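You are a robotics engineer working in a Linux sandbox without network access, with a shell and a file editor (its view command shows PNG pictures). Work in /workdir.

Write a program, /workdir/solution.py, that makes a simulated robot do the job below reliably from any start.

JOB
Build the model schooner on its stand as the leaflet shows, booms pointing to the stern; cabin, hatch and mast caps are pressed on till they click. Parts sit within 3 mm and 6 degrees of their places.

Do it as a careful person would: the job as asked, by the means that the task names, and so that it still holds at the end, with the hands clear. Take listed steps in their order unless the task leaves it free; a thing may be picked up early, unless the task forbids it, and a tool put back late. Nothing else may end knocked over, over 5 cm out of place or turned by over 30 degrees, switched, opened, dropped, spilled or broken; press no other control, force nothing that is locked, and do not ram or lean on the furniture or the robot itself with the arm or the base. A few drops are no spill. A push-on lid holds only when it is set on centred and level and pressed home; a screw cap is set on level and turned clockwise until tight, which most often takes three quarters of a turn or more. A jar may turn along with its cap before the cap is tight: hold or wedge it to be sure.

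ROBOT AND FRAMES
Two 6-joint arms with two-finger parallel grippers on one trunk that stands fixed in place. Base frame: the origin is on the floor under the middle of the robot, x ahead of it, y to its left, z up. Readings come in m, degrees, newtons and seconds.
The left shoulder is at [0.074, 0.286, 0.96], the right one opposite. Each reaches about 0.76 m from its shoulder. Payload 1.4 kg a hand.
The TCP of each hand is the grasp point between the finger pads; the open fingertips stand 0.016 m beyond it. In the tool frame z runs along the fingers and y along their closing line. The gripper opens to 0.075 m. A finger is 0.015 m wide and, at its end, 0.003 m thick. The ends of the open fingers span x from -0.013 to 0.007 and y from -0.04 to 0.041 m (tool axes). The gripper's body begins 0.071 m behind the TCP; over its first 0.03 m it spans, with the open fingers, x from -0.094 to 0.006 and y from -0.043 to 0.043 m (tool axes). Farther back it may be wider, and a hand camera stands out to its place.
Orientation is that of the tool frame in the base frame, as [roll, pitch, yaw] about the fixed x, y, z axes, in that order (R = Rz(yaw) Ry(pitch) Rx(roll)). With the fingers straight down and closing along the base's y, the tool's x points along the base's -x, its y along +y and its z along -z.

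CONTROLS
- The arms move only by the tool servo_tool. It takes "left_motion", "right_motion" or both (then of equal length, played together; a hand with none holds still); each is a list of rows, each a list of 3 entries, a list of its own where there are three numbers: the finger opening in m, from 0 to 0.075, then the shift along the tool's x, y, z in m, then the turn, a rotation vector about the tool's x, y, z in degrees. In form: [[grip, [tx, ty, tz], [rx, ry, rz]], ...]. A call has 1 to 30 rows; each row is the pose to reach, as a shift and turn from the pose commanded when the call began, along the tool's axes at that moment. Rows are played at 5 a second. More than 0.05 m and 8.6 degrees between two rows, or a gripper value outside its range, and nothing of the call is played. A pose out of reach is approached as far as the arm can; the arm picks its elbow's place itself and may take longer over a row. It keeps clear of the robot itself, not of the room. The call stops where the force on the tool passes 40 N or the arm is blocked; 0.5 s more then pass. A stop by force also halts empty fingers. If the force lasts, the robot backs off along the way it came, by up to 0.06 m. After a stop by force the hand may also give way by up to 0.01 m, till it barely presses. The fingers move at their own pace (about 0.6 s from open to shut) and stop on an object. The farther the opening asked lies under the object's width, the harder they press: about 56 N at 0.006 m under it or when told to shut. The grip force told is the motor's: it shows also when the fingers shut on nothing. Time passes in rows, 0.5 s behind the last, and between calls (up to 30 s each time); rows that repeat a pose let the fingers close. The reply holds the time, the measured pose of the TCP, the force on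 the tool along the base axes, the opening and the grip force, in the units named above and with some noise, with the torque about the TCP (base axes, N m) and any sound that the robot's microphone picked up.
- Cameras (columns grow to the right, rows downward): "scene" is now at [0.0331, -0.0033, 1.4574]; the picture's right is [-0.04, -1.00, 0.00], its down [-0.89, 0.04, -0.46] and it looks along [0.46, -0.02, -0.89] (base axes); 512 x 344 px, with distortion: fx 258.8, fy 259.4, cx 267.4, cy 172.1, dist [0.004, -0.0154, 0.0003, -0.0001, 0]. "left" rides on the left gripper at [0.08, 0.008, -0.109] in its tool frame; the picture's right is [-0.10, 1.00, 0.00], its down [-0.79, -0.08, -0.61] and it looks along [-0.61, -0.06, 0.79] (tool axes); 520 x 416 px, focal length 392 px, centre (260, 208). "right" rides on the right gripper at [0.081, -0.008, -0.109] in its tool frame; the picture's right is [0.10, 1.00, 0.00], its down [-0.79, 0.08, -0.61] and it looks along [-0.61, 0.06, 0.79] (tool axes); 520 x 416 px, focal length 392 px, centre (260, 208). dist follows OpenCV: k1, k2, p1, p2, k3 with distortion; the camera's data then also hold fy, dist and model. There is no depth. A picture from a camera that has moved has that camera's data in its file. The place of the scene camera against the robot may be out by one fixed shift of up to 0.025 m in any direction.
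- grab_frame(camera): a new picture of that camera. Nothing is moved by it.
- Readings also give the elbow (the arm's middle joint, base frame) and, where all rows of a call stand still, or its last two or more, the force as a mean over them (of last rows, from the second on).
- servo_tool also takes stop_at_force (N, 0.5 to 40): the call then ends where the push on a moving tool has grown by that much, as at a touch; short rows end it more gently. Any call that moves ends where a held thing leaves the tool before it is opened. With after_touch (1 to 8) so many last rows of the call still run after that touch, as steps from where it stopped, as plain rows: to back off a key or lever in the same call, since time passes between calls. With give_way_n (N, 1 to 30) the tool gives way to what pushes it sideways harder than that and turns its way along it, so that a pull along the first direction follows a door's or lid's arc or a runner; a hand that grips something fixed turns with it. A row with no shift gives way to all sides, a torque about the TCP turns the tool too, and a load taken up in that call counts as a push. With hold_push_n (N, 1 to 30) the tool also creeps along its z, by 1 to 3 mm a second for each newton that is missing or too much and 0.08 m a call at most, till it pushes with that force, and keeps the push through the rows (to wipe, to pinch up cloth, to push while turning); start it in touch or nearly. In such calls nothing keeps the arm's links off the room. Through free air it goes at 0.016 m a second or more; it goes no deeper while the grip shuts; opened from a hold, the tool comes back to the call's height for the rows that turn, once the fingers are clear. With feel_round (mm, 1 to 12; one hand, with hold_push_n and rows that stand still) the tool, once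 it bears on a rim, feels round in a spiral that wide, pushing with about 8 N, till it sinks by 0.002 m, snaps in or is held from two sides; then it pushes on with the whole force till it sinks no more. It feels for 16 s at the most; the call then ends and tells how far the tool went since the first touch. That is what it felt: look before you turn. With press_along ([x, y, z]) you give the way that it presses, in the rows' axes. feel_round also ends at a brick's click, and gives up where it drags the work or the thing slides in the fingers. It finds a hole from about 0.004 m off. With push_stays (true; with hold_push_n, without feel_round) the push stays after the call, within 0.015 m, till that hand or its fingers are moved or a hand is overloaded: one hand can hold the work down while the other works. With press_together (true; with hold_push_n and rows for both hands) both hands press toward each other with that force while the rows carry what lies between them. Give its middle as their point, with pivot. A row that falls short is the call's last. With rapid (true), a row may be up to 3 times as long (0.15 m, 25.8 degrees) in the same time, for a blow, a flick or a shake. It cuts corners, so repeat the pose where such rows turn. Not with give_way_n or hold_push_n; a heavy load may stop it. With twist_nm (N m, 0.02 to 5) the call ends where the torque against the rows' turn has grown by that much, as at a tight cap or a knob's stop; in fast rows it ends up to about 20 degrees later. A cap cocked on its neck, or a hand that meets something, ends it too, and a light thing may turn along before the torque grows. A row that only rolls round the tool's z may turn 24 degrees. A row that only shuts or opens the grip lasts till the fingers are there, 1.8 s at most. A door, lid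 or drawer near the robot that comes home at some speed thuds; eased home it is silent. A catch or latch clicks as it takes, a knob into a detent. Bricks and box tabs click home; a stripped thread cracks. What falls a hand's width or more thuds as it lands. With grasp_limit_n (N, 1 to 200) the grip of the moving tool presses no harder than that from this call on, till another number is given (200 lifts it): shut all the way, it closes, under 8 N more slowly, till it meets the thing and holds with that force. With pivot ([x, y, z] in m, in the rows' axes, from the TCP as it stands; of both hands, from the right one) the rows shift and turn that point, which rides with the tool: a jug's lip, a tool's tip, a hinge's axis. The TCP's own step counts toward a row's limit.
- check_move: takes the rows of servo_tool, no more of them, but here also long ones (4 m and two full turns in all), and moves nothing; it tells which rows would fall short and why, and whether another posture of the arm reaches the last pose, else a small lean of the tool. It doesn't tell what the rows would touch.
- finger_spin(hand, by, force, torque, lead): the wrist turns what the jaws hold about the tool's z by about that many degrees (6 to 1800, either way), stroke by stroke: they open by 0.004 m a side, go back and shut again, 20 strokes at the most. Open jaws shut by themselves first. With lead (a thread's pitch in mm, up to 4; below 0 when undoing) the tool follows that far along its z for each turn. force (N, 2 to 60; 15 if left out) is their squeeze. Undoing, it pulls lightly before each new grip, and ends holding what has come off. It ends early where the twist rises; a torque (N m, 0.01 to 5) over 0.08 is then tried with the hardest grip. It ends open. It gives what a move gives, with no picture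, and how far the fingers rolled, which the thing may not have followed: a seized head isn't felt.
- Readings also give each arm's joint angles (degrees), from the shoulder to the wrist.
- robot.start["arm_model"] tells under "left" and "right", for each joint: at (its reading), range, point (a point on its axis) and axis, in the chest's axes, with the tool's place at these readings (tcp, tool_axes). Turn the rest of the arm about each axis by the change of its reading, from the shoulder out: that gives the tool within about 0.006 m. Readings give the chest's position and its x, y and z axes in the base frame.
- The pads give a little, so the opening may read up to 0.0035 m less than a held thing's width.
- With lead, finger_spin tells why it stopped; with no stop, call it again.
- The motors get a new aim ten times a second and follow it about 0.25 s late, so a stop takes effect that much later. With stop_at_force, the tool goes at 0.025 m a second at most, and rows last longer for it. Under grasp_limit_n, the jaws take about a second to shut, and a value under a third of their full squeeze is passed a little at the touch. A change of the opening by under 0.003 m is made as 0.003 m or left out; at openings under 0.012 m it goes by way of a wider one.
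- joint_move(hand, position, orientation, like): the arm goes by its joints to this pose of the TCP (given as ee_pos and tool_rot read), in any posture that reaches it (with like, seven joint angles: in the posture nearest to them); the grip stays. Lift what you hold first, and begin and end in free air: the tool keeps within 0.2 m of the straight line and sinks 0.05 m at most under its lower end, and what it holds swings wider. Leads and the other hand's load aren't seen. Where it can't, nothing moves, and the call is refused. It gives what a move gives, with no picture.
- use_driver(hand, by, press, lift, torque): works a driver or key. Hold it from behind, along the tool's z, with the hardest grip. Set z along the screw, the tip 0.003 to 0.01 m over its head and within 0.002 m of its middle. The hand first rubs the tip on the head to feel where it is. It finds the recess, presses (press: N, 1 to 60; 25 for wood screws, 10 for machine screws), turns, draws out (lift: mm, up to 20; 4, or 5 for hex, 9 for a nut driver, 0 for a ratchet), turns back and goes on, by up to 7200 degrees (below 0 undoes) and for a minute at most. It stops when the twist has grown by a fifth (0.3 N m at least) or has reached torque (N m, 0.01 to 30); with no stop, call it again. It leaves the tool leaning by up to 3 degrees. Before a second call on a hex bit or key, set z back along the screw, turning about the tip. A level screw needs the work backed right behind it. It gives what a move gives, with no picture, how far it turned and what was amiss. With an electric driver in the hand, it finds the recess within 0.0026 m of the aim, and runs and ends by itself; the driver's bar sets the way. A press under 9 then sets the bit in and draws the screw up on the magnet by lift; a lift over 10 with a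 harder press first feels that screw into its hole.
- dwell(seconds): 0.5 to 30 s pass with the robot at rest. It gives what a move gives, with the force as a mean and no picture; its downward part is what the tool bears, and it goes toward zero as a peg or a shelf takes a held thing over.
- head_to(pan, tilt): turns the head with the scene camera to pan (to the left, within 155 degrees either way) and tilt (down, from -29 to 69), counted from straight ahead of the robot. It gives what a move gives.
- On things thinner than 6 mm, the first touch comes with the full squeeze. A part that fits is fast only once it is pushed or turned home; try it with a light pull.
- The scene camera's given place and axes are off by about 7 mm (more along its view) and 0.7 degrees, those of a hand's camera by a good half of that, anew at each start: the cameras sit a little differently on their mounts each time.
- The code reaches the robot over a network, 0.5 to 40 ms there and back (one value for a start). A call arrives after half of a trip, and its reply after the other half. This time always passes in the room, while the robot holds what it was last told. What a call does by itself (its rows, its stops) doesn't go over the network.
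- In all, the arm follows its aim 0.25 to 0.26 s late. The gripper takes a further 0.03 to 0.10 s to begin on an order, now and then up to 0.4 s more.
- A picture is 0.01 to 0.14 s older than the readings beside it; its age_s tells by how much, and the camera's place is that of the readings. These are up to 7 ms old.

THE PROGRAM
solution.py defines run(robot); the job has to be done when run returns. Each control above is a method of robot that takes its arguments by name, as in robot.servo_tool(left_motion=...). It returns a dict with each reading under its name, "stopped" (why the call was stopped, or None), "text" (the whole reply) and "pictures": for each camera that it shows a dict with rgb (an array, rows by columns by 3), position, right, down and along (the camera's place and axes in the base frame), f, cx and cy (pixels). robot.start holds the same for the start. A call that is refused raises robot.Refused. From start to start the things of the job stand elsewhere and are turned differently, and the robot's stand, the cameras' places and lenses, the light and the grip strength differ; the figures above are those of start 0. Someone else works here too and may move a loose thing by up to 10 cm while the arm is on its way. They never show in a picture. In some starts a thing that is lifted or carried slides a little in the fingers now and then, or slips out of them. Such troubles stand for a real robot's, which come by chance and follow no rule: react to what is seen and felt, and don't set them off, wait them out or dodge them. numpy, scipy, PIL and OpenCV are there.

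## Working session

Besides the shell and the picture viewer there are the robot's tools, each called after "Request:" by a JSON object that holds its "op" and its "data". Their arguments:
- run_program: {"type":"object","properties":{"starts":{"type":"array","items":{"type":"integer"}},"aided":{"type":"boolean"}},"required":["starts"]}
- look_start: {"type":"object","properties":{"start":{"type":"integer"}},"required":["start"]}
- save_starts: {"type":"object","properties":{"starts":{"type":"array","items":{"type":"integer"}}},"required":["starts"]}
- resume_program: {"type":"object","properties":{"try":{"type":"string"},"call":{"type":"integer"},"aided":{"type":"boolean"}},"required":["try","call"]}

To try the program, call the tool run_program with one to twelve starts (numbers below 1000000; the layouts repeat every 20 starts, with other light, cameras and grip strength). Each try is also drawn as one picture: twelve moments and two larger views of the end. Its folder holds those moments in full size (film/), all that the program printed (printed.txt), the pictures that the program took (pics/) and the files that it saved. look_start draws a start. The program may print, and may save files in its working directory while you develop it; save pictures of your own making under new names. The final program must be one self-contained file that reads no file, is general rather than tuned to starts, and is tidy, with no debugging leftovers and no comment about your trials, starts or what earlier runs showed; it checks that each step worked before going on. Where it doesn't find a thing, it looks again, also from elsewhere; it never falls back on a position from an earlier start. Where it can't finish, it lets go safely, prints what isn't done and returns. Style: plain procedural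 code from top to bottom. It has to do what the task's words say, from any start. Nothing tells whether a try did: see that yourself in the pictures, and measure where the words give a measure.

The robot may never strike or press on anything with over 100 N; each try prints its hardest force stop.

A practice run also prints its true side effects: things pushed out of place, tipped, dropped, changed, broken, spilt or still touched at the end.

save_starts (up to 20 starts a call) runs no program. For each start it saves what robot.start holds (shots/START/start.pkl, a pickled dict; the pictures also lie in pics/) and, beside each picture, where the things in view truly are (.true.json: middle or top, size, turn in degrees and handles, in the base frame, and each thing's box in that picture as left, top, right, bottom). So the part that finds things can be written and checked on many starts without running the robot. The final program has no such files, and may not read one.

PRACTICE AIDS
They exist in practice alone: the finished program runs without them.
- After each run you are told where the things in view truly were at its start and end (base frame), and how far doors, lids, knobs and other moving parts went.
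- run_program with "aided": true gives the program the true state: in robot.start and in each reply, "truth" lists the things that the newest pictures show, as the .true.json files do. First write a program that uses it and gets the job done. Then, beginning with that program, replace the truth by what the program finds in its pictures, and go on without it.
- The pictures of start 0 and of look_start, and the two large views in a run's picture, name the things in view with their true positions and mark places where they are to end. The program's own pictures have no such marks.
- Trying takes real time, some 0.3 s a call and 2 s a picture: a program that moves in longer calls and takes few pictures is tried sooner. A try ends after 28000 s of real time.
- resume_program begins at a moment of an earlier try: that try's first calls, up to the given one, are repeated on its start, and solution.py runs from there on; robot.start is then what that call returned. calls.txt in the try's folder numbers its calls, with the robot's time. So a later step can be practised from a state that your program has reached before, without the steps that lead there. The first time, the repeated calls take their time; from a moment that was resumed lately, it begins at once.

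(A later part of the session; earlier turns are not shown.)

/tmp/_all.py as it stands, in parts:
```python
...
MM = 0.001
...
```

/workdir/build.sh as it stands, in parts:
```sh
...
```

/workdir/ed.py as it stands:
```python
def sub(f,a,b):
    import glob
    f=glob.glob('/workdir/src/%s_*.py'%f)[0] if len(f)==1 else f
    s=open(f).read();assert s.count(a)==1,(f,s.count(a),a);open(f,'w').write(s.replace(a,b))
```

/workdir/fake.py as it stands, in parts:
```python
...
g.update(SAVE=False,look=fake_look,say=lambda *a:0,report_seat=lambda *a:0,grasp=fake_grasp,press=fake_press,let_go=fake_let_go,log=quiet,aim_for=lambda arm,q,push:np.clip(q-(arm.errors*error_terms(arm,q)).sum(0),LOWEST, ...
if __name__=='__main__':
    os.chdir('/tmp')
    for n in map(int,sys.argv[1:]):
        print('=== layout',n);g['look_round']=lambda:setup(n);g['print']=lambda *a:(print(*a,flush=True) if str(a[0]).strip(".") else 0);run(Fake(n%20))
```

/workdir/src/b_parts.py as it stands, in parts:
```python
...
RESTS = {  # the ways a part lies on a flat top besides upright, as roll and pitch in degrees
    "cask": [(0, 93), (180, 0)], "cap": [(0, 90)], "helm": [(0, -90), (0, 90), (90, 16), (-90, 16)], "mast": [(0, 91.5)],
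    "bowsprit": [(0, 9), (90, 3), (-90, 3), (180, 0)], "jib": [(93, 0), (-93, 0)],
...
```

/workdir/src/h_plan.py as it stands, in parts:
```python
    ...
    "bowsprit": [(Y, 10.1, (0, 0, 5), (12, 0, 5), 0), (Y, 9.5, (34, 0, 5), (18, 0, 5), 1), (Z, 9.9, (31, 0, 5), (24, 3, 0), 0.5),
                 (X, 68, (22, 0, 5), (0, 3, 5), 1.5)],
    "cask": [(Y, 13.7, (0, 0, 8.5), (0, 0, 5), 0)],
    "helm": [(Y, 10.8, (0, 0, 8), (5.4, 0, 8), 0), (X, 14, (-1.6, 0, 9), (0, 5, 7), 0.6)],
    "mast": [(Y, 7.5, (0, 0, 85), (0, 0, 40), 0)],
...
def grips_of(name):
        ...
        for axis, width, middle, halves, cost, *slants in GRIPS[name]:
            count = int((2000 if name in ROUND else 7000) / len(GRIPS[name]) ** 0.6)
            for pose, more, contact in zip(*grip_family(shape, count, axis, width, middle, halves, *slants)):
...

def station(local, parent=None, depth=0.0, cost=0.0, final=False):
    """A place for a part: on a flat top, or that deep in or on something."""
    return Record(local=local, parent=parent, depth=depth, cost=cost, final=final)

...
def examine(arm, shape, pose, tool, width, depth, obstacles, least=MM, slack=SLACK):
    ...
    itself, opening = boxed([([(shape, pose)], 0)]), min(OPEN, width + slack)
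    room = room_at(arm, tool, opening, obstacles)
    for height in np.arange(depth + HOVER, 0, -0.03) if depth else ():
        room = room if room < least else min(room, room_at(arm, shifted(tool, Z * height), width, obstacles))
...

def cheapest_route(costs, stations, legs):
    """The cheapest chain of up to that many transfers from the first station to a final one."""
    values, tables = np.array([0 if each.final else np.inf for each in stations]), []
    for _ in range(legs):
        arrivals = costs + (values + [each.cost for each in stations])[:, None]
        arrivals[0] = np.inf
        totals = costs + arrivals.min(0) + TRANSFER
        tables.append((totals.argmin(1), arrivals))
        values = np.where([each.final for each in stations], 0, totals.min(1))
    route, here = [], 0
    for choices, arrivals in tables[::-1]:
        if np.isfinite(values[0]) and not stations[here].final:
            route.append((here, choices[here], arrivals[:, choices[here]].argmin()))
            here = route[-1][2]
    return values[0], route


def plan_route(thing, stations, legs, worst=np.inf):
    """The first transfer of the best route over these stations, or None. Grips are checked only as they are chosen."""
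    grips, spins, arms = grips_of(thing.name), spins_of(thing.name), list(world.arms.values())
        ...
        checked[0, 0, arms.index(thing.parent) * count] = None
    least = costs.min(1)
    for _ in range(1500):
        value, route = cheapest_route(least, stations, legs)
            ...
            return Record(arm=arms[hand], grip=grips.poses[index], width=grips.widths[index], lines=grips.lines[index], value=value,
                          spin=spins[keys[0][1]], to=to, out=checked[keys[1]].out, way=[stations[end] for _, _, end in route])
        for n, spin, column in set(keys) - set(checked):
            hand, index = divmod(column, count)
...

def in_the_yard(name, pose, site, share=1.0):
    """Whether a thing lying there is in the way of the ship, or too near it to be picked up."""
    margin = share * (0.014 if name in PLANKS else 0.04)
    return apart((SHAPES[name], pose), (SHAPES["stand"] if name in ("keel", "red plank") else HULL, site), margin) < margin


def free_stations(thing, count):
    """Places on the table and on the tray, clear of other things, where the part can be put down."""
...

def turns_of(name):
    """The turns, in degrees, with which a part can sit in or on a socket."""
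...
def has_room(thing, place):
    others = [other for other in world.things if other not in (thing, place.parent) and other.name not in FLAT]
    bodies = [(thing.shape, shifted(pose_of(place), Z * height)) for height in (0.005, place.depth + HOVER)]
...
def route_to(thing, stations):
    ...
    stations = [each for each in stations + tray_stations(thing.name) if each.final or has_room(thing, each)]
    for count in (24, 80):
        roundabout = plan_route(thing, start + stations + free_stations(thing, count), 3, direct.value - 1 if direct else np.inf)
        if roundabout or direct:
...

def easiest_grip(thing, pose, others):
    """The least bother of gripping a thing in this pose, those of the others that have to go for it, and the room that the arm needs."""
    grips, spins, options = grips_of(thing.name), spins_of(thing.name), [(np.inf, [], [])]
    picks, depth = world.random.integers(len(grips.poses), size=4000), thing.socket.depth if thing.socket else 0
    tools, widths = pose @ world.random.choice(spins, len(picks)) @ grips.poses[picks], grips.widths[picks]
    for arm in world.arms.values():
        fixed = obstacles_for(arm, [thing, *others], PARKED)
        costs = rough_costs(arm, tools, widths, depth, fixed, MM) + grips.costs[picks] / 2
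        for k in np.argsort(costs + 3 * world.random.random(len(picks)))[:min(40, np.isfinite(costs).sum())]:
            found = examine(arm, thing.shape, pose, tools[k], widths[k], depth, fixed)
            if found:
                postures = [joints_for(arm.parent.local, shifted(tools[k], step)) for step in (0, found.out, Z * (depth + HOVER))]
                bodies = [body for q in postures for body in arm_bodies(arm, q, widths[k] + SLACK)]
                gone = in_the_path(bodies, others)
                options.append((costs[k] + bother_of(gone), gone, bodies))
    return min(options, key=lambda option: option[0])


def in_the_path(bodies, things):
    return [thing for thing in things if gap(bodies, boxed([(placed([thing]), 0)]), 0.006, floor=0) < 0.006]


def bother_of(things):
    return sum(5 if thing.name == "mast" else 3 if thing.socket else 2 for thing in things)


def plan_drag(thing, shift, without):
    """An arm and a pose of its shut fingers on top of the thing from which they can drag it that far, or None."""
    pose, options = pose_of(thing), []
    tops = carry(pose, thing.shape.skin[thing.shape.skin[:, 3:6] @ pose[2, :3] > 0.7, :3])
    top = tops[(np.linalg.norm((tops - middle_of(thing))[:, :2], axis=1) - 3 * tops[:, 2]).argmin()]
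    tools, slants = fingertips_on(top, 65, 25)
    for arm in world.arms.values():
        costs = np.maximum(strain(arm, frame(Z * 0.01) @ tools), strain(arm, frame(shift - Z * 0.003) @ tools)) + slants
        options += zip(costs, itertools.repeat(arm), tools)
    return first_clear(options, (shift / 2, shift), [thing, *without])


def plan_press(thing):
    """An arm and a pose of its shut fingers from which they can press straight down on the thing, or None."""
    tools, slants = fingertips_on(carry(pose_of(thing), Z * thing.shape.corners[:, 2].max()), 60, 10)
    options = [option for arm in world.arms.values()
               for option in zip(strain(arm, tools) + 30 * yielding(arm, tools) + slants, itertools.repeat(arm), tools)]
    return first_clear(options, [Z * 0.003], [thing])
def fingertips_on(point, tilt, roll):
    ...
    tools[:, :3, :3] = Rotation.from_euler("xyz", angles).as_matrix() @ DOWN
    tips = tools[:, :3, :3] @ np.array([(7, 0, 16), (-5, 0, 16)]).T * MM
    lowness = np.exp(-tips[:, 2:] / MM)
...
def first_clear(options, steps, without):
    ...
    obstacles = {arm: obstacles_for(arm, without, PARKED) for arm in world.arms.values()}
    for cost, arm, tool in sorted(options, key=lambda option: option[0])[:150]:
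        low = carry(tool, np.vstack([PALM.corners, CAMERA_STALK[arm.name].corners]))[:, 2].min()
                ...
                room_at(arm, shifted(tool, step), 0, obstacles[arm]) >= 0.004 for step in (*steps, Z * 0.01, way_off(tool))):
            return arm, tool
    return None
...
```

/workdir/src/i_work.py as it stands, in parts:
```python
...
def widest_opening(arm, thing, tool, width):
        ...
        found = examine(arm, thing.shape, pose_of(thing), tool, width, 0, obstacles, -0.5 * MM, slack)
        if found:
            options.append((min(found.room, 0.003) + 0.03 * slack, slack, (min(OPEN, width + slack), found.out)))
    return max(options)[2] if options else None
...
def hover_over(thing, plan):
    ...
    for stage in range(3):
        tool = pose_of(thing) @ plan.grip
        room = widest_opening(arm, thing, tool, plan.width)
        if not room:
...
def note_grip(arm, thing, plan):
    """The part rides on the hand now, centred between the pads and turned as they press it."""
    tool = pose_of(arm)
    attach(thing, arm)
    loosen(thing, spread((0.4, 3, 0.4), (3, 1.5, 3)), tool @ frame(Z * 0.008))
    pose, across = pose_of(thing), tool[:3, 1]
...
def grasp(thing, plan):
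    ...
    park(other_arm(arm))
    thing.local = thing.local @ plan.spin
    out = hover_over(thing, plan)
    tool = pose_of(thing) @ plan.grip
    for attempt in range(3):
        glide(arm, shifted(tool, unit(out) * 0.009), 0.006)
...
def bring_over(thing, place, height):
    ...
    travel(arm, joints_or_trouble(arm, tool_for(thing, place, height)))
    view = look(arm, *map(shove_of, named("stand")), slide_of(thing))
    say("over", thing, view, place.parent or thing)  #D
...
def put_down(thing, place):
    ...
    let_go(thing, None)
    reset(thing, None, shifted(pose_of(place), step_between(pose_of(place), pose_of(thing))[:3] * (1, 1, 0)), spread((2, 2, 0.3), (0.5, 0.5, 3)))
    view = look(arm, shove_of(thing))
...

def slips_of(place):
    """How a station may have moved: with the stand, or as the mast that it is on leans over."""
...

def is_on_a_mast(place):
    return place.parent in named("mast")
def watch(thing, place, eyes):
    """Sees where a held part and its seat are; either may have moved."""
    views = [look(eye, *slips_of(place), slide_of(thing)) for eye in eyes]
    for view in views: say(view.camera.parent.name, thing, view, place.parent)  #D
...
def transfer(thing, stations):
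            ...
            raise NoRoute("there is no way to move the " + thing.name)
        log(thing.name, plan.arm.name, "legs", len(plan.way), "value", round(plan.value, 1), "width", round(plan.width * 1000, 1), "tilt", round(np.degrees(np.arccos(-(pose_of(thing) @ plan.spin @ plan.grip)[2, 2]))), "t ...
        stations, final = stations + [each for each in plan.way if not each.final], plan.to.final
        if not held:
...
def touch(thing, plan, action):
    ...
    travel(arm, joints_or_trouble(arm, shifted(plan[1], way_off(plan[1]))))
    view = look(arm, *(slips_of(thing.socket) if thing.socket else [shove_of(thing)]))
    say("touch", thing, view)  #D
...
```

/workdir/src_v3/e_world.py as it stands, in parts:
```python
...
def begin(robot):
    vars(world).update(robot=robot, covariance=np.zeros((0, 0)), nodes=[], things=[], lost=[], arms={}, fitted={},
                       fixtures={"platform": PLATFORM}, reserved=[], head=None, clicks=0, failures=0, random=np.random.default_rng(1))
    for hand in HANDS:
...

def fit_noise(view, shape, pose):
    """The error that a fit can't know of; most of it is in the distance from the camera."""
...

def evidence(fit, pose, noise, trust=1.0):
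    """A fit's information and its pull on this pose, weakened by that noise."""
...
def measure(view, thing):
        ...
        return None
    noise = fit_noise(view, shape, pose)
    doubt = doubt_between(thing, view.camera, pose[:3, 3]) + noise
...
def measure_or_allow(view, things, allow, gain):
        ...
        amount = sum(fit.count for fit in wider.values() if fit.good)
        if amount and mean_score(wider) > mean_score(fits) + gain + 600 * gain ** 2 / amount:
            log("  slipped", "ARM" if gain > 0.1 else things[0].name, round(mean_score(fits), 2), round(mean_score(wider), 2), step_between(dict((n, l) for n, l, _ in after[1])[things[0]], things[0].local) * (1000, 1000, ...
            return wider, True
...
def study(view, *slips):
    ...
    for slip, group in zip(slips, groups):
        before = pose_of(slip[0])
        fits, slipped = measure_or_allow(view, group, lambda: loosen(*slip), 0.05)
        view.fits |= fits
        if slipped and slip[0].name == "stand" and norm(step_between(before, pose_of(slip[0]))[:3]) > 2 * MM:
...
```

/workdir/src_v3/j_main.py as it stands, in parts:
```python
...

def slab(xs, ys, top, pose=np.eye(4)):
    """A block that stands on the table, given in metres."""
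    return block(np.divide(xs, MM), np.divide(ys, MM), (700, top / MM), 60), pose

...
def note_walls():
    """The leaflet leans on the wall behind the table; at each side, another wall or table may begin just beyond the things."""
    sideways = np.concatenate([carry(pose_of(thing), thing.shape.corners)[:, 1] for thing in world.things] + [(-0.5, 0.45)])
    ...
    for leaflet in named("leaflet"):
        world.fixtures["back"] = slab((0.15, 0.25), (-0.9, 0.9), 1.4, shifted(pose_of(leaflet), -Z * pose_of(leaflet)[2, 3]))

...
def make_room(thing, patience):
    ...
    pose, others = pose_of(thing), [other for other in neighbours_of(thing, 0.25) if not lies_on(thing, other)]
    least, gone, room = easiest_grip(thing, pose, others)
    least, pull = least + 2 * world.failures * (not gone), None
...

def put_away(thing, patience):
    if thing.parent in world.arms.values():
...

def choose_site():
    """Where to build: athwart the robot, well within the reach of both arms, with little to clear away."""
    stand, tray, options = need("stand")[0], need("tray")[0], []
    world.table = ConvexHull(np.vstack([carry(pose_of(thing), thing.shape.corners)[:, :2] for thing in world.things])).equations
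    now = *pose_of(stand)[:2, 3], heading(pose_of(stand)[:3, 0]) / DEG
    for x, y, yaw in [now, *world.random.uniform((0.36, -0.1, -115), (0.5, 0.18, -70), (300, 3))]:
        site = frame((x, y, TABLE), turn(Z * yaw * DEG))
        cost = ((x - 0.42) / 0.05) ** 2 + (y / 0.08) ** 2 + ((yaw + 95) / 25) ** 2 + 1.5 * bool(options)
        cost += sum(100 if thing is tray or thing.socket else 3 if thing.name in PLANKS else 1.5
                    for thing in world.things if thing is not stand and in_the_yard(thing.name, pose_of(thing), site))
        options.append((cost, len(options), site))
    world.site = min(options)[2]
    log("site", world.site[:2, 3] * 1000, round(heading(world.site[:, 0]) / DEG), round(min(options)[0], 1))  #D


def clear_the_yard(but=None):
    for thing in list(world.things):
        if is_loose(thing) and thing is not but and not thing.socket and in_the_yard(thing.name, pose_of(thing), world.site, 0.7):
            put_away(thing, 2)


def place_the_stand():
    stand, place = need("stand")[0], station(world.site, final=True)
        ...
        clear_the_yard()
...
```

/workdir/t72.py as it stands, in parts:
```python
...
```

View /workdir/v/a.png

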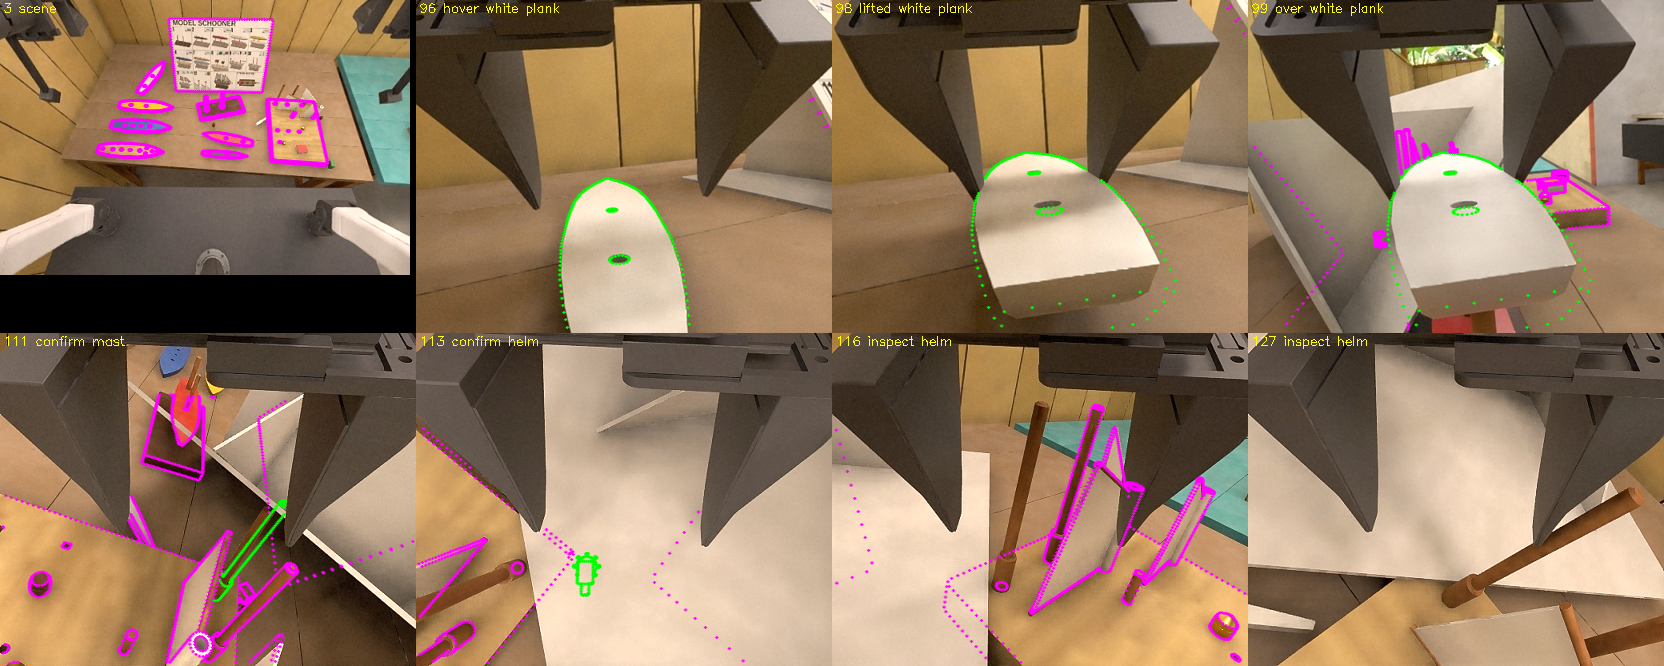

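```bash
cd /workdir; export OMP_NUM_THREADS=1 OPENBLAS_NUM_THREADS=1
cat > /tmp/e1.py <<'E'
from ed import sub
import re
def between(k,a,b,new):
    import glob
    f=glob.glob('/workdir/src/%s_*.py'%k)[0];s=open(f).read();i=s.index(a);j=s.index(b,i);open(f,'w').write(s[:i]+new+s[j:])
# --- vision
between('e','def fit_noise','def evidence','''def fit_noise(view, shape, pose, edges):
    """The error that a fit can't know of; most of it is in the distance from the camera, the more so the narrower the outline."""
    middle, noise = carry(pose, shape.centre), spread(0.08, 0.2)
    outward = (edges.pixels * edges.normals).sum(1)
    width = np.std(outward - edges.normals @ np.linalg.lstsq(edges.normals, outward, rcond=None)[0], mean=0)
    noise[:3, :3] += np.clip(0.3 / (width + 1), 0.006, 0.025) ** 2 * np.outer(middle - view.pose[:3, 3], middle - view.pose[:3, 3])
    return lever(pose[:3, 3] - middle) @ noise @ lever(pose[:3, 3] - middle).T


'''.replace('np.std(outward - edges.normals @ np.linalg.lstsq(edges.normals, outward, rcond=None)[0], mean=0)','norm(outward - edges.normals @ np.linalg.lstsq(edges.normals, outward, rcond=None)[0]) / len(outward) ** 0.5'))
sub('e','noise = fit_noise(view, shape, pose)','noise = fit_noise(view, shape, pose, edges)')
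sub('e','''        before = pose_of(slip[0])
        fits, slipped = measure_or_allow(view, group, lambda: loosen(*slip), 0.05)
''','''        before, end_on = pose_of(slip[0]), slip[0].parent is view.camera.parent and slip[0].name not in BIG
        fits, slipped = measure_or_allow(view, group, lambda: loosen(*slip), 0.15 if end_on else 0.05)
''')
sub('e','gain + 600 * gain ** 2 / amount','gain * (1 + (130 if gain > 0.2 else 30) / amount)')
sub('e','"ARM" if gain > 0.1','"ARM" if gain > 0.2')
# --- parts
sub('b','(90, 16), (-90, 16)','(90, 21), (-90, 21)')
sub('h','(X, 14, (-1.6, 0, 9), (0, 5, 7), 0.6)]','(X, 14, (-1.6, 0, 9), (0, 5, 7), 0.6),\n             (Y, 20, (-7.4, 0, 12), (1, 0, 0), 3)]')
# --- free stations
between('h','def free_stations','def turns_of','''def room_map(bodies):
    """For each cell of the map, how far it is outside of the ground that these bodies cover, or less than nothing."""
    covered = np.zeros(MAP.size[::-1], np.uint8)
    for shape, pose in bodies:
        paint(covered, MAP, carry(pose, shape.corners), 1)
    return (cv2.distanceTransform(1 - covered, cv2.DIST_L2, 5) - cv2.distanceTransform(covered, cv2.DIST_L2, 5)) * MAP.pitch


def free_ground(thing):
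    """For each cell of the map, the room that a thing has there, and the height of the ground."""
    tray, big = named("tray")[0], thing.name in BIG
    others = [other for other in world.things if other not in (thing, tray)]
    pits = [(SHAPES["cap"], pose_of(tray) @ frame((x * MM, y * MM, 0))) for x, y, *_ in TRAY_HOLES + TRAY_PINS]
    off_tray, on_table = room_map(placed([tray])), -(MAP.places[..., :2] @ world.table[:, :2].T + world.table[:, 2]).max(2)
    rooms = [room_map(placed(others)), room_map(world.fixtures.values()) - 0.02, np.where(on_table > 0, 1, 0),
             np.where(off_tray > 0, off_tray, np.where(off_tray < -0.008, room_map(pits) + 0.016 * (not big), 0))]
    if thing.name != "stand":
        rooms.append(room_map([(yard_of(thing.name), world.site)]) - 0.015 * (not big))
    return np.min(rooms, 0), np.where(off_tray > 0, TABLE, TRAY_TOP)


def free_stations(thing, count, rests=()):
    """Places on the table and on the tray, clear of other things, where the part can be put down."""
    (rooms, ground), reserved, found = free_ground(thing), boxed([(world.reserved + [PLATFORM], 0)]), []
    rests = rests or [rest for rest in rests_of(thing.name) if thing.name != "cask" or rest[2, 2] < 0.9]
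    for rest in rests:
        x, y, yaw = world.random.uniform((0.2, -0.6, 0), (0.58, 0.6, 2 * np.pi), (30000 if thing.name in BIG else 1500, 3)).T
        poses = np.tile(np.eye(4), (len(x), 1, 1))
        poses[:, :3, :3], poses[:, 0, 3], poses[:, 1, 3] = Rotation.from_rotvec(np.outer(yaw, Z)).as_matrix(), x, y
        lying = resting(thing.name, rest, np.zeros(3))
        outline = carry(lying, thing.shape.cloud)
        outline = outline[np.unique((outline[:, :2] / (0.2 * thing.shape.radius)).round(), axis=0, return_index=True)[1].tolist()
                          + ConvexHull(outline[:, :2]).vertices.tolist()]
        u, v = np.moveaxis(project(MAP, outline @ poses[:, :3, :3].transpose(0, 2, 1) + poses[:, None, :3, 3] + Z * TABLE)
                           .astype(int).clip(0, MAP.size - 1), -1, 0)
        room = rooms[v, u].min(1)
        free = np.flatnonzero(room > (0.008 if thing.name == "stand" else 0.016 if thing.name in PLANKS else 0.025))
        places = (station(shifted(poses[k] @ lying, Z * ground[v[k, 0], u[k, 0]]), cost=2 * max(0, 1 - room[k] / 0.05)) for k in free)
        found += itertools.islice((place for place in places if gap([(thing.shape, place.local)], reserved, floor=0) > 0.015),
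                                  math.ceil(count / len(rests)))
    return found + pile_stations(thing)


def pile_stations(thing):
    """A plank can also wait on one that is needed later."""
    later = [*PLANKS][[*PLANKS].index(thing.name) + 1:] if thing.name in PLANKS else []
    places = [station(pose_of(other) @ resting(thing.name, turn(Z * yaw), other.shape.centre * (1, 1, 2)), cost=3)
              for other in world.things if other.name in later and pose_of(other)[2, 2] > 0.999 for yaw in (0, np.pi)]
    return [place for place in places if has_room(thing, place) and not in_the_yard(thing.name, place.local, world.site)]


''')
sub('h','''    return apart((SHAPES[name], pose), (SHAPES["stand"] if name in ("keel", "red plank") else HULL, site), margin) < margin''','''    return apart((SHAPES[name], pose), (yard_of(name), site), margin) < margin''')
sub('h','''def in_the_yard(''','''def yard_of(name):
    return SHAPES["stand"] if name in ("keel", "red plank") else HULL


def in_the_yard(''')
sub('h','''if other not in (thing, place.parent) and other.name not in FLAT]''','''if other not in (thing, place.parent)]''')
sub('h','''    for count in (24, 80):
        roundabout = plan_route(thing, start + stations + free_stations(thing, count), 3,''','''    for count, legs in ((24, 3), (80, 4)):
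        roundabout = plan_route(thing, start + stations + free_stations(thing, count), legs,''')
between('h','def easiest_grip','def in_the_path','''def easiest_grip(thing, pose, others):
    """The least bothersome grip on a thing in this pose, with those of the others that have to go for it and the room that the arm needs.

    A small part may be gripped askew: the pads then turn it square."""
    grips, options = grips_of(thing.name), [Record(cost=np.inf, gone=[], bodies=[])]
    picks, depth = world.random.integers(len(grips.poses), size=12000), thing.socket.depth if thing.socket else 0
    skews = world.random.uniform(-1, 1, (len(picks), 3)) * (35, 35, 15) * DEG * (thing.shape.radius < 0.04 and not depth)
    skews[::3] = 0
    spins = np.tile(np.eye(4), (len(picks), 1, 1))
    spins[:, :3, :3] = Rotation.from_rotvec(skews @ pose[:3, :3]).as_matrix()
    spins = frame(thing.shape.centre) @ spins @ frame(-thing.shape.centre) @ world.random.choice(spins_of(thing.name), len(picks))
    tools, widths, skews = pose @ spins @ grips.poses[picks], grips.widths[picks], np.linalg.norm(skews, axis=1)
    for arm in world.arms.values():
        fixed = obstacles_for(arm, [thing, *others], PARKED)
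        costs = rough_costs(arm, tools, widths, depth, fixed, MM) + grips.costs[picks] / 2 + (skews > 0) + 5 * skews
        for k in np.argsort(costs + 4 * world.random.random(len(picks)))[:min(50, np.isfinite(costs).sum())]:
            found = examine(arm, thing.shape, pose, tools[k], widths[k], depth, fixed, MM, SLACK + 0.006 * (skews[k] > 0))
            if found:
                postures = [joints_for(arm.parent.local, shifted(tools[k], step)) for step in (0, found.out, Z * (depth + HOVER))]
                bodies = [body for q in postures for body in arm_bodies(arm, q, widths[k] + SLACK)]
                gone = in_the_path(bodies, others)
                options.append(Record(cost=costs[k] + bother_of(gone), gone=gone, bodies=bodies, arm=arm, spin=spins[k], out=found.out,
                                      grip=grips.poses[picks[k]], width=widths[k], lines=grips.lines[picks[k]]))
    return min(options, key=lambda option: option.cost)


''')
sub('h','''    room = room_at(arm, tool, opening, obstacles)
''','''    room = room_at(arm, tool, opening, obstacles) if slack == SLACK or room_at(arm, tool, opening, itself) > least else -1
''')
# --- work
sub('i','''        tool = pose_of(thing) @ plan.grip
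        room = widest''','''        tool = pose_of(thing) @ plan.spin @ plan.grip
        room = widest''')
sub('i','''        if found:
            options.append((min(found.room, 0.003)''','''        if found and room_at(arm, tool, min(OPEN, width + slack), boxed([(placed([thing]), 0)])) > 0:
            options.append((min(found.room, 0.003)''')
sub('i','''    thing.local = thing.local @ plan.spin
    out = hover_over(thing, plan)
    tool = pose_of(thing) @ plan.grip
''','''    out = hover_over(thing, plan)
    tool = pose_of(thing) @ plan.spin @ plan.grip
''')
sub('i','''    tool = pose_of(arm)
    attach(thing, arm)
''','''    tool, thing.local = pose_of(arm), thing.local @ plan.spin
    attach(thing, arm)
    if plan.spin[2, 2] < 0.99:
        loosen(thing, spread(2, 8))
''')
between('i','def slips_of','def is_on_a_mast','''def ship_slips():
    """How the ship may have changed: the stand may have been pushed, a mast may lean over and a gaff may swing round."""
    return ([shove_of(stand) for stand in named("stand")]
            + [(mast, spread(0.05, (3, 3, 0.05)), pose_of(mast) @ frame(-Z * 0.005)) for mast in world.fitted.values() if mast.name == "mast"]
            + [(gaff, spread(0.05, (0.5, 0.5, 8))) for gaff in world.fitted.values() if "gaff" in gaff.name])


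''')
s=open('/workdir/src/i_work.py').read()
s=s.replace('*slips_of(place)','*ship_slips()').replace('slips_of(thing.socket)','ship_slips()').replace('*map(shove_of, named("stand"))','*ship_slips()');open('/workdir/src/i_work.py','w').write(s)
s=open('/workdir/src/j_main.py').read()
s=s.replace('*slips_of(place)','*ship_slips()').replace('*map(shove_of, named("stand"))','*ship_slips()');open('/workdir/src/j_main.py','w').write(s)
# --- main
sub('j','''    """The leaflet leans on the wall behind the table; at each side''','''    """The leaflet stands on a strut before the wall; at each side''')
sub('j','''        world.fixtures["back"] = slab((0.15, 0.25), (-0.9, 0.9), 1.4,''','''        world.fixtures["easel"] = EASEL, pose_of(leaflet)
        world.fixtures["back"] = slab((0.15, 0.25), (-0.9, 0.9), 1.4,''')
sub('j','''

def slab(''','''EASEL = make_shape([(np.vstack([box((0, 200), (-212, 212), (0,)), box((135, 200), (-235, 235), (275,))]), "black")], step=10)


def slab(''')
between('j','    least, gone, room = easiest_grip','def put_away','''    grip = easiest_grip(thing, pose, others)
    least, gone, room, pull = grip.cost + 2 * world.failures * (not grip.gone), grip.gone, grip.bodies, None
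    for shift in drag_shifts(thing, others)[:12]:
        path = [(thing.shape, shifted(pose, shift * share + Z * 0.003)) for share in (0.25, 0.5, 0.75, 1)]
        swept = in_the_path(path, others)
        cost = (1.5 if thing.name in PLANKS else 14) + 10 * norm(shift) + bother_of(swept)
        if cost < least and plan_drag(thing, shift, swept):
            later = easiest_grip(thing, shifted(pose, shift), others)
            cost += later.cost - bother_of(set(swept) & set(later.gone))
            if cost < least:
                least, gone, room, pull = cost, swept, path + later.bodies, shift
    log("  room", thing.name, round(least, 1), [other.name for other in gone], None if pull is None else pull * 1000)  #D
    world.reserved = world.reserved + room if patience < 1 else room
    if gone:
        put_away(min(gone, key=lambda other: middle_of(other)[0]), patience)
    elif pull is not None:
        drag(thing, pull, plan_drag(thing, pull, []))
    elif np.isfinite(least):
        log("snatch", thing.name, grip.arm.name, "skew", round(math.acos(min(1, grip.spin[2, 2])) / DEG))  #D
        pick_up(thing, grip)


def set_aside(thing):
    """Puts a held thing down anywhere; if the fingers let it lie in no other way, it is set down to topple over."""
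    start, tilted = [station(pose_of(thing))], [DOWN @ turn(Y * angle * DEG) @ thing.local[:3, :3] for angle in (0, 20, -20)]
    if plan_route(thing, start + (places := spare_stations(thing, 80)), 1):
        return transfer(thing, places)
    world.reserved = []
    for height, rests in itertools.product((0, 0.005, 0.012, 0.025), ((), tilted)):
        places = [station(shifted(each.local, Z * height), cost=each.cost, final=True) for each in free_stations(thing, 80, rests)]
        plan = plan_route(thing, start + places, 1)
        if plan:
            thing.out = plan.out
            return put_down(thing, plan.to)
    raise Trouble("there is no place to put the %s down" % thing.name)


''')
between('j','def choose_site','def clear_the_yard','''def choose_site():
    """Where to build: athwart the robot, well within the reach of both arms, with little to clear away."""
    stand, tray = need("stand")[0], need("tray")[0]
    world.table = ConvexHull(np.vstack([carry(pose_of(thing), thing.shape.corners)[:, :2] for thing in world.things])).equations
    now = *pose_of(stand)[:2, 3], heading(pose_of(stand)[:3, 0]) / DEG
    sites, scale = np.vstack([now, *world.tried, world.random.uniform((0.36, -0.15, -120), (0.53, 0.3, -65), (1500, 3))]), (0.05, 0.08, 25)
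    costs = (((sites - (0.42, 0, -95)) / scale) ** 2).sum(1) + 1.5 * (np.arange(len(sites)) > 0)
    costs += sum(0.7 * np.exp(-(((sites - tried) / scale) ** 2).sum(1)) for tried in world.tried[2:])
    least = np.inf
    for cost, (x, y, yaw) in sorted(zip(costs, sites.tolist())):
        site = frame((x, y, TABLE), turn(Z * yaw * DEG))
        for thing in world.things:
            if cost < least and thing is not stand and in_the_yard(thing.name, pose_of(thing), site):
                cost += 100 if not is_loose(thing) or thing.socket else 4 if thing.name in PLANKS else 2 if thing.name == "helm" else 1.2
        if cost < least:
            least, best, world.site = cost, (x, y, yaw), site
    world.tried.append(best)
    log("site", world.site[:2, 3] * 1000, round(heading(world.site[:, 0]) / DEG), round(least, 1))  #D


'''.replace('stand, tray = need("stand")[0], need("tray")[0]','need("tray")\n    stand = need("stand")[0]'))
sub('j','''def place_the_stand():
    stand, place = need("stand")[0], station(world.site, final=True)
''','''def place_the_stand():
    choose_site()
    stand, place = need("stand")[0], station(world.site, final=True)
''')
sub('j','''    if not world.fitted and not any(thing.socket for thing in named("keel")):
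        place_the_stand()
''','''    if seat == "keel" and not any(keel.socket for keel in named(seat)) and error_of(need("stand")[0], station(world.site))[0] > 0.03:
        place_the_stand()
''')
sub('j','persist(choose_site)','persist(place_the_stand)')
sub('e','reserved=[], head','reserved=[], tried=[], head')
E
cp /tmp/e1.py e_tmp.py; python e_tmp.py && cat >> ed.py <<'E'
def between(k,a,b,new):
    import glob
    f=glob.glob('/workdir/src/%s_*.py'%k)[0];s=open(f).read();i=s.index(a);j=s.index(b,i);open(f,'w').write(s[:i]+new+s[j:])
E
cat > t71.py <<'E'
from st import *
for r in (166,178,161,173,171,160):
    W('016_start%d'%r,'keel');world.tried=[];note_walls();t=time.time();choose_site();print(r,round(time.time()-t,1),[t.name for t in world.things if is_loose(t) and in_the_yard(t.name,pose_of(t),world.site,.7)],end=' ')
    for n in('stand','red plank','blue plank','helm'):
        t=time.time();print(n,len(free_stations(named(n)[0],24)),round(time.time()-t,1),end=' ')
    print()
E
python t71.py
```

```text
site [478.6  -0. ] -111 6.5
166 0.6 ['cask', 'helm'] stand 24 0.2 red plank 32 0.2 blue plank 26 0.2 helm 24 0.1 
site [516.6 -23. ] -96 5.3
178 0.2 [] stand 24 0.1 red plank 32 0.2 blue plank 26 0.2 helm 24 0.1 
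site [493.  -45.4] -76 4.5
161 0.2 [] stand 24 0.1 red plank 32 0.2 blue plank 26 0.1 helm 24 0.1 
site [439.    3.7] -85 7.0
173 0.5 ['red plank', 'cask'] stand 24 0.2 red plank 32 0.2 blue plank 22 0.2 helm 24 0.1 
site [443.2 217.1] -94 10.3
171 0.8 ['cask'] stand 24 0.1 red plank 32 0.2 blue plank 26 0.2 helm 24 0.1 
site [419.3 -28. ] -88 2.9
160 0.1 ['cask'] stand 24 0.1 red plank 32 0.2 blue plank 26 0.2 helm 24 0.1 
```

```bash
cd /workdir; export OMP_NUM_THREADS=1 OPENBLAS_NUM_THREADS=1; python - <<'E'
s=open('fake.py').read()
s=s.replace("if __name__=='__main__':","""def fake_put_down(thing,place):
    put_down(thing,place);P=pose_of(thing);down=P[2,:3];best=max(rests_of(thing.name),key=lambda r:max((r@s[:3,:3])[2]@down for s in spins_of(thing.name)))
    if max((best@s[:3,:3])[2]@down for s in spins_of(thing.name))<.999:
        print('TOPPLE',thing.name);m=middle_of(thing);thing.local=resting(thing.name,turn(Z*world.random.uniform(0,6.3))@best,np.array([*m[:2],max(grounds_near(m,thing.name))]))
def fake_persist(step,*a):
    try: return g['_persist'](step,*a)
    except Trouble:
        save_state('/workdir/v/dry/%d.pkl'%n);print('FAILED',a);raise KeyboardInterrupt
g.update(put_down=fake_put_down,persist=fake_persist,TRIES=9)
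if os.environ.get('FAST'): g.update(go_to_see=lambda things,target,d,earlier=(),avoid=(),arms=None:None if arms else world.arms['left'])
if __name__=='__main__':""")
s=s.replace("""print(*a,flush=True) if str(a[0]).strip(".")""","""print(*a,flush=True) if str(a[0]).strip(".") and a[1:]!=('TROUBLE','')""")
open('fake.py','w').write(s)
E
cat > ds.sh <<'E'
for n in "$@"; do echo "$n: $(grep -c legs v/dry/$n.txt) moves $(grep -c Trouble v/dry/$n.txt) troubles $(grep -h 'FAILED\|CRASH' v/dry/$n.txt | head -1| cut -c1-60) $(grep -h END v/dry/$n.txt | awk '{printf "%d s cpu %d fitted %d",$3,$11,$13}')"; done
E
chmod +x ds.sh; cat dry.sh; ./build.sh dev 0; cp solution.py dry_solution.py; rm v/dry/*; time FAST=1 timeout 570 ./dry.sh 0 4 6 8 9 10 13 15 18 22; ./ds.sh 0 4 6 8 9 10 13 15 18 22
```

```text
#!/bin/bash
# dry.sh N.. : dry runs, two at a time -> v/dry/N.txt
export OMP_NUM_THREADS=1 OPENBLAS_NUM_THREADS=1; mkdir -p /workdir/v/dry; cd /workdir
printf "%s\n" "$@" | xargs -P2 -I{} sh -c 'timeout 1500 python fake.py {} > v/dry/{}.txt 2>&1'
2928 solution.py
0: 28 moves 3 troubles  968 s cpu 117 fitted 19
4: 29 moves 6 troubles  1006 s cpu 142 fitted 19
6: 23 moves 2 troubles  841 s cpu 58 fitted 19
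8: 21 moves 9 troubles FAILED ('bowsprit',) 650 s cpu 177 fitted 9
9: 12 moves 10 troubles FAILED ('helm',) 420 s cpu 104 fitted 8
10: 18 moves 10 troubles FAILED ('bowsprit',) 598 s cpu 150 fitted 9
13: 6 moves 9 troubles FAILED ('white plank',) 199 s cpu 84 fitted 2
15: 25 moves 1 troubles  825 s cpu 69 fitted 19
18: 18 moves 9 troubles  
22: 4 moves 9 troubles FAILED ('white plank',) 149 s cpu 81 fitted 2
real	9m30.005s
user	0m0.007s
sys	0m0.003s
```

```bash
cd /workdir; pkill xargs; pkill -f fake.py; export OMP_NUM_THREADS=1 OPENBLAS_NUM_THREADS=1; for n in 0 4 8 13; do echo == $n; grep "helm\|bowsprit\|room\|white" v/dry/$n.txt | grep -v Trouble | cut -c1-100 | head -11; done; cat > t74.py <<'E'
from st import *
for n in (8,10):
    W('v/dry/%d.pkl'%n);t=named('bowsprit')[0];g=grips_of(t.name);print(n,rpy(pose_of(t)),rpy(world.site))
    def ok(st): return np.hstack([np.isfinite(rough_costs(a,pose_of(st)@g.poses,g.widths,st.depth,obstacles_for(a,[t],PARKED),MM)) for a in world.arms.values()])
    S={}
    for k,r in enumerate(rests_of(t.name)): S[str(RESTS[t.name][k])]=np.any([ok(s) for s in free_stations(t,12,[r])],0)
    S['tray']=np.any([ok(s) for s in tray_stations(t.name) if has_room(t,s)],0);S['seat']=ok(seat_stations('bowsprit')[0]);S['now']=ok(station(pose_of(t)))
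    for a in S: print(a.ljust(10),[int((S[a]&S[b]).sum()) for b in S])
E
python t74.py
```

```text
== 0
  99 white plank left legs 1 value 4.6 width 52.7 tilt 25 to [457.1  58.9 791. ]
 199   room deck 2.2 [] [30.  0.  0.]
 250   room cabin 3.8 ['small gaff'] None
 433   room helm 5.2 [] None
 433 snatch helm right skew 17
 450 helm right legs 2 value 9.0 width 10.8 tilt 32 to [ 360.2 -353.9  772.4]
 466 helm right legs 1 value 5.7 width 10.8 tilt 42 to [510.1 160.4 837. ]
 503 bowsprit right legs 4 value 30.0 width 9.9 tilt 11 to [ 334.7 -420.5  769.7]
 531 bowsprit right legs 3 value 20.7 width 9.9 tilt 4 to [ 344.2 -184.1  745.7]
 551 bowsprit right legs 2 value 14.6 width 68.0 tilt 9 to [405.3 -40.4 837. ]
 584 bowsprit right legs 1 value 4.5 width 9.5 tilt 21 to [405.3 -40.4 837. ]
== 4
 146   room white plank 2.3 [] [-26. -15.   0.]
 166 white plank left legs 2 value 8.7 width 52.7 tilt 30 to [382.6 -70.8 740. ]
 193 white plank right legs 1 value 3.8 width 52.7 tilt 25 to [477.9 -29.7 791. ]
 403   room helm 19.1 ['jib', 'mast', 'mast'] None
 435   room helm 13.2 ['mast'] None
 469   room helm 8.8 ['jib'] None
 469   room jib 8.3 ['small gaff', 'large gaff'] None
 500   room helm 20.0 [] [-30.  52.   0.]
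 526   room helm 4.7 [] None
 526 snatch helm right skew 4
 539 helm right legs 3 value 13.0 width 10.8 tilt 26 to [ 322.5 -159.3  748.4]
== 8
 108 bowsprit right legs 1 value 8.0 width 9.9 tilt 14 to [256.7 107.1 745.7]
 139 helm left legs 1 value 7.8 width 20.0 tilt 33 to [ 364.4 -133.2  764.1]
 219 white plank left legs 1 value 4.2 width 52.7 tilt 13 to [466.1 111.3 791. ]
 440 helm left legs 1 value 4.2 width 14.0 tilt 27 to [450.7 224.7 837. ]
 470   room bowsprit 1.5 [] None
 470 snatch bowsprit right skew 0
 486 bowsprit right legs 4 value 25.3 width 9.9 tilt 4 to [314.2  -6.5 745.7]
 497   room bowsprit 1.9 [] None
 497 snatch bowsprit right skew 0
 512 bowsprit right legs 4 value 25.2 width 9.9 tilt 8 to [260.8  35.9 745.7]
 526   room bowsprit 1.7 [] None
== 13
 199   room white plank inf [] None
 199   room white plank inf [] None
 199   room white plank inf [] None
 199   room white plank inf [] None
 199   room white plank inf [] None
 199   room white plank inf [] None
 199   room white plank inf [] None
 199   room white plank inf [] None
 199   room white plank inf [] None
FAILED ('white plank',)
8 [299.1 155.3 760.7  90.    3.  -32.8] [466.1 111.3 740.   -0.    0.  -82.3]
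(0, 9)     [1739, 0, 0, 0, 479, 159, 1]
(90, 3)    [0, 52, 0, 0, 0, 0, 35]
(-90, 3)   [0, 0, 72, 0, 0, 7, 0]
(180, 0)   [0, 0, 0, 493, 0, 0, 0]
tray       [479, 0, 0, 0, 949, 205, 16]
seat       [159, 0, 7, 0, 205, 991, 0]
now        [1, 35, 0, 0, 16, 0, 1253]
10 [ 270.8 -209.8  760.7   90.     3.    83.4] [450.5  13.4 740.    0.   -0.  -71.5]
(0, 9)     [2004, 0, 0, 0, 372, 331, 2]
(90, 3)    [0, 84, 0, 0, 0, 0, 32]
(-90, 3)   [0, 0, 72, 0, 0, 8, 0]
(180, 0)   [0, 0, 0, 663, 0, 0, 1]
tray       [372, 0, 0, 0, 676, 387, 5]
seat       [331, 0, 8, 0, 387, 914, 0]
now        [2, 32, 0, 1, 5, 0, 722]
```

```bash
cd /workdir; export OMP_NUM_THREADS=1 OPENBLAS_NUM_THREADS=1; cat > e_tmp.py <<'E'
from ed import *
sub('h','''                 (X, 68, (22, 0, 5), (0, 3, 5), 1.5)],''','''                 (X, 68, (22, 0, 5), (0, 3, 5), 1.5)]
    + [(X * flip, 68, (22, 1.6 * side, 5), (0, 1, 4), 2, sorted((-42 * side * flip, -66 * side * flip))) for side in (1, -1) for flip in (1, -1)],''')
sub('h','''            count = int((2000 if name in ROUND else 7000) / len(GRIPS[name]) ** 0.6)''','''            count = int((2000 if name in ROUND else 4000 if slants else 7000) / len(GRIPS[name]) ** 0.5)''')
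sub('h','''def station(local, parent=None, depth=0.0, cost=0.0, final=False):
    """A place for a part: on a flat top, or that deep in or on something."""
    return Record(local=local, parent=parent, depth=depth, cost=cost, final=final)''','''def station(local, parent=None, depth=0.0, cost=0.0, final=False, rest=None):
    """A place for a part: on a flat top, or that deep in or on something. One that is set down leaning comes to rest at another station."""
    return Record(local=local, parent=parent, depth=depth, cost=cost, final=final, rest=rest)''')
between('h','def cheapest_route','def plan_route','''def cheapest_route(costs, stations, legs):
    """The cheapest chain of up to that many transfers from the first station to a final one."""
    values, tables = np.array([0 if each.final else np.inf for each in stations]), []
    rests = [stations.index(each.rest or each) for each in stations]
    for _ in range(legs):
        arrivals = costs + (values[rests] + [each.cost for each in stations]).astype(costs.dtype)[:, None]
        arrivals[0] = np.inf
        totals = costs + (arrivals.min(0) + TRANSFER)
        tables.append((totals, arrivals))
        values = np.where([each.final for each in stations], 0, totals.min(1))
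    route, here = [], 0
    for totals, arrivals in tables[::-1]:
        if np.isfinite(values[0]) and not stations[here].final:
            route.append((here, totals[here].argmin(), arrivals[:, totals[here].argmin()].argmin()))
            here = rests[route[-1][2]]
    return values[0], route


''')
sub('h','''    least = costs.min(1)
''','''    least = np.float32(costs.min(1))
''')
sub('h','''way=[stations[end] for _, _, end in route])''','''
                          way=[each for _, _, end in route for each in (stations[end], stations[end].rest) if each])''')
sub('h','out=checked[keys[1]].out, \n','out=checked[keys[1]].out,\n')
sub('h','''def pile_stations''','''def leaning_stations(thing, places):
    """At these places, a part that lies on a broad face can also be set down leaning a little."""
    found = []
    for place in places if thing.name in ("cabin", "hatch", "helm", "bowsprit") else ():
        ground = carry(place.local, thing.shape.centre) * (1, 1, 0) + Z * carry(place.local, thing.shape.corners)[:, 2].min()
        level = [axis for axis in place.local[:3, :3].T if abs(axis[2]) < 0.1]
        for side in (1, -1) if len(level) == 2 else ():
            axes = turn(level[world.random.integers(2)] * side * 20 * DEG) @ place.local[:3, :3]
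            found.append(station(resting(thing.name, axes, ground), cost=place.cost + 1.5, rest=place))
    return found


def pile_stations''')
sub('h','''    for count, legs in ((24, 3), (80, 4)):
        roundabout = plan_route(thing, start + stations + free_stations(thing, count), legs,''','''    for count, legs in ((24, 3), (56, 4)):
        places = free_stations(thing, count)
        roundabout = plan_route(thing, start + stations + places + leaning_stations(thing, places[::1 if legs > 3 else 3]), legs,
                               ''')
between('h','def plan_drag','def plan_press','''def plan_drag(thing, shift, without):
    """An arm and a pose of its shut fingers on top of the thing from which they can drag it that far, or None.

    A plank can also be drawn lengthwise by its end."""
    pose, options = pose_of(thing), []
    tops = carry(pose, thing.shape.skin[thing.shape.skin[:, 3:6] @ pose[2, :3] > 0.7, :3])
    along = pose[:3, 0] @ unit(shift) * (thing.name in PLANKS)
    for share in (0, 0.35, 0.7) if abs(along) > 0.8 else (0,):
        spot = middle_of(thing) + pose[:3, 0] * np.sign(along) * share * thing.shape.radius
        tools, slants = fingertips_on(tops[(np.linalg.norm((tops - spot)[:, :2], axis=1) - 3 * tops[:, 2]).argmin()], 60, 45)
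        for arm in world.arms.values():
            costs = np.maximum(strain(arm, frame(Z * 0.01) @ tools), strain(arm, frame(shift - Z * 0.003) @ tools))
            options += zip(costs + slants + share, itertools.repeat(arm), tools)
    return first_clear(options, (shift / 2, shift), [thing, *without])


''')
sub('h','''    tips = tools[:, :3, :3] @ np.array([(7, 0, 16), (-5, 0, 16)]).T * MM''','''    tips = tools[:, :3, :3] @ box((-5, 7), (-2.7, 2.7), (16,)).T * MM''')
between('h','''    for cost, arm, tool in sorted(options''','''            return arm, tool''','''    backs = {arm: np.vstack([PALM.corners, CAMERA_STALK[arm.name].corners]) for arm in obstacles}
    options = [(cost, arm, tool) for cost, arm, tool in options if cost < np.inf and carry(tool, backs[arm])[:, 2].min() > TABLE + 0.008]
    for _, arm, tool in sorted(options, key=lambda option: option[0])[:150]:
        if all(room_at(arm, shifted(tool, step), 0, obstacles[arm]) >= 0.004 for step in (*steps, Z * 0.01, way_off(tool))):
''')
sub('i','''    reset(thing, None, shifted(pose_of(place), step_between''','''    reset(thing, None, shifted(pose_of(place.rest or place), step_between''')
sub('i','''"legs", len(plan.way)''','''"legs", sum(not each.rest for each in plan.way), "lean" * bool(plan.to.rest)''')
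sub('i','''stations + [each for each in plan.way if not each.final], plan''','''stations + [each for each in plan.way if each not in stations], plan''')
E
python e_tmp.py; grep "helm\|room" v/dry/9.txt | head -4; python t74.py; cat > t75.py <<'E'
from st import *
for n in (8,10):
    W('v/dry/%d.pkl'%n);t=named('bowsprit')[0]
    for k,r in enumerate(rests_of(t.name)[1:]):
        t.local=free_stations(t,1,[r])[0].local;t0=time.time();p=route_to(t,seat_stations('bowsprit'));print(n,rpy(t.local),p and (round(float(p.value),1),[(rpy(pose_of(s))[3:5].round().tolist(),s.depth) for s in p.way]),round(time.time()-t0))
W('v/dry/9.pkl');print(rpy(pose_of(named('helm')[0])),rpy(pose_of(named('tray')[0])),rpy(pose_of(named('leaflet')[0])))
E
python t75.py
```

```text
 132   room white plank 2.5 [] [-60.   0.   0.]
 420   room helm inf [] None
Trouble: there is no way to move the helm
 420   room helm inf [] None
8 [299.1 155.3 760.7  90.    3.  -32.8] [466.1 111.3 740.   -0.    0.  -82.3]
(0, 9)     [1418, 0, 0, 0, 427, 170, 9]
(90, 3)    [0, 67, 0, 0, 0, 0, 50]
(-90, 3)   [0, 0, 119, 0, 0, 9, 0]
(180, 0)   [0, 0, 0, 389, 0, 0, 0]
tray       [427, 0, 0, 0, 1175, 320, 134]
seat       [170, 0, 9, 0, 320, 1022, 0]
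now        [9, 50, 0, 0, 134, 0, 4532]
10 [ 270.8 -209.8  760.7   90.     3.    83.4] [450.5  13.4 740.    0.   -0.  -71.5]
(0, 9)     [1664, 0, 0, 0, 357, 295, 23]
(90, 3)    [0, 100, 0, 0, 0, 0, 39]
(-90, 3)   [0, 0, 112, 0, 0, 9, 0]
(180, 0)   [0, 0, 0, 500, 0, 0, 1]
tray       [357, 0, 0, 0, 884, 370, 61]
seat       [295, 0, 9, 0, 370, 930, 0]
now        [23, 39, 0, 1, 61, 0, 1584]
8 [559.5 146.1 745.7  90.    3.   68.6] None 8
8 [266.7 349.1 745.7 -90.    3.   37.5] None 7
8 [521.5 349.1 749.9 180.    0.  178.2] None 7
10 [ 358.9 -228.5  745.7   90.     3.   140. ] None 7
10 [ 357.2 -143.2  745.7  -90.     3.    88.8] None 8
10 [284.2 -55.2 749.9 180.    0.  169.2] (26.5, [([70.0, 3.0], 0.0), ([90.0, 3.0], 0.0), ([90.0, 3.0], 0.0), ([0.0, 0.0], 0.009000000000000001), ([0.0, -0.0], 0.009000000000000001)]) 13
[ 623.3 -337.5  748.5  -87.   -90.     0. ] [ 574. -248.  764.    0.    0.    6.] [680.   0. 740.   0.   0.   0.]<sys>:0: UserWarning: Gimbal lock detected. Setting third angle to zero since it is not possible to uniquely determine all angles.
```

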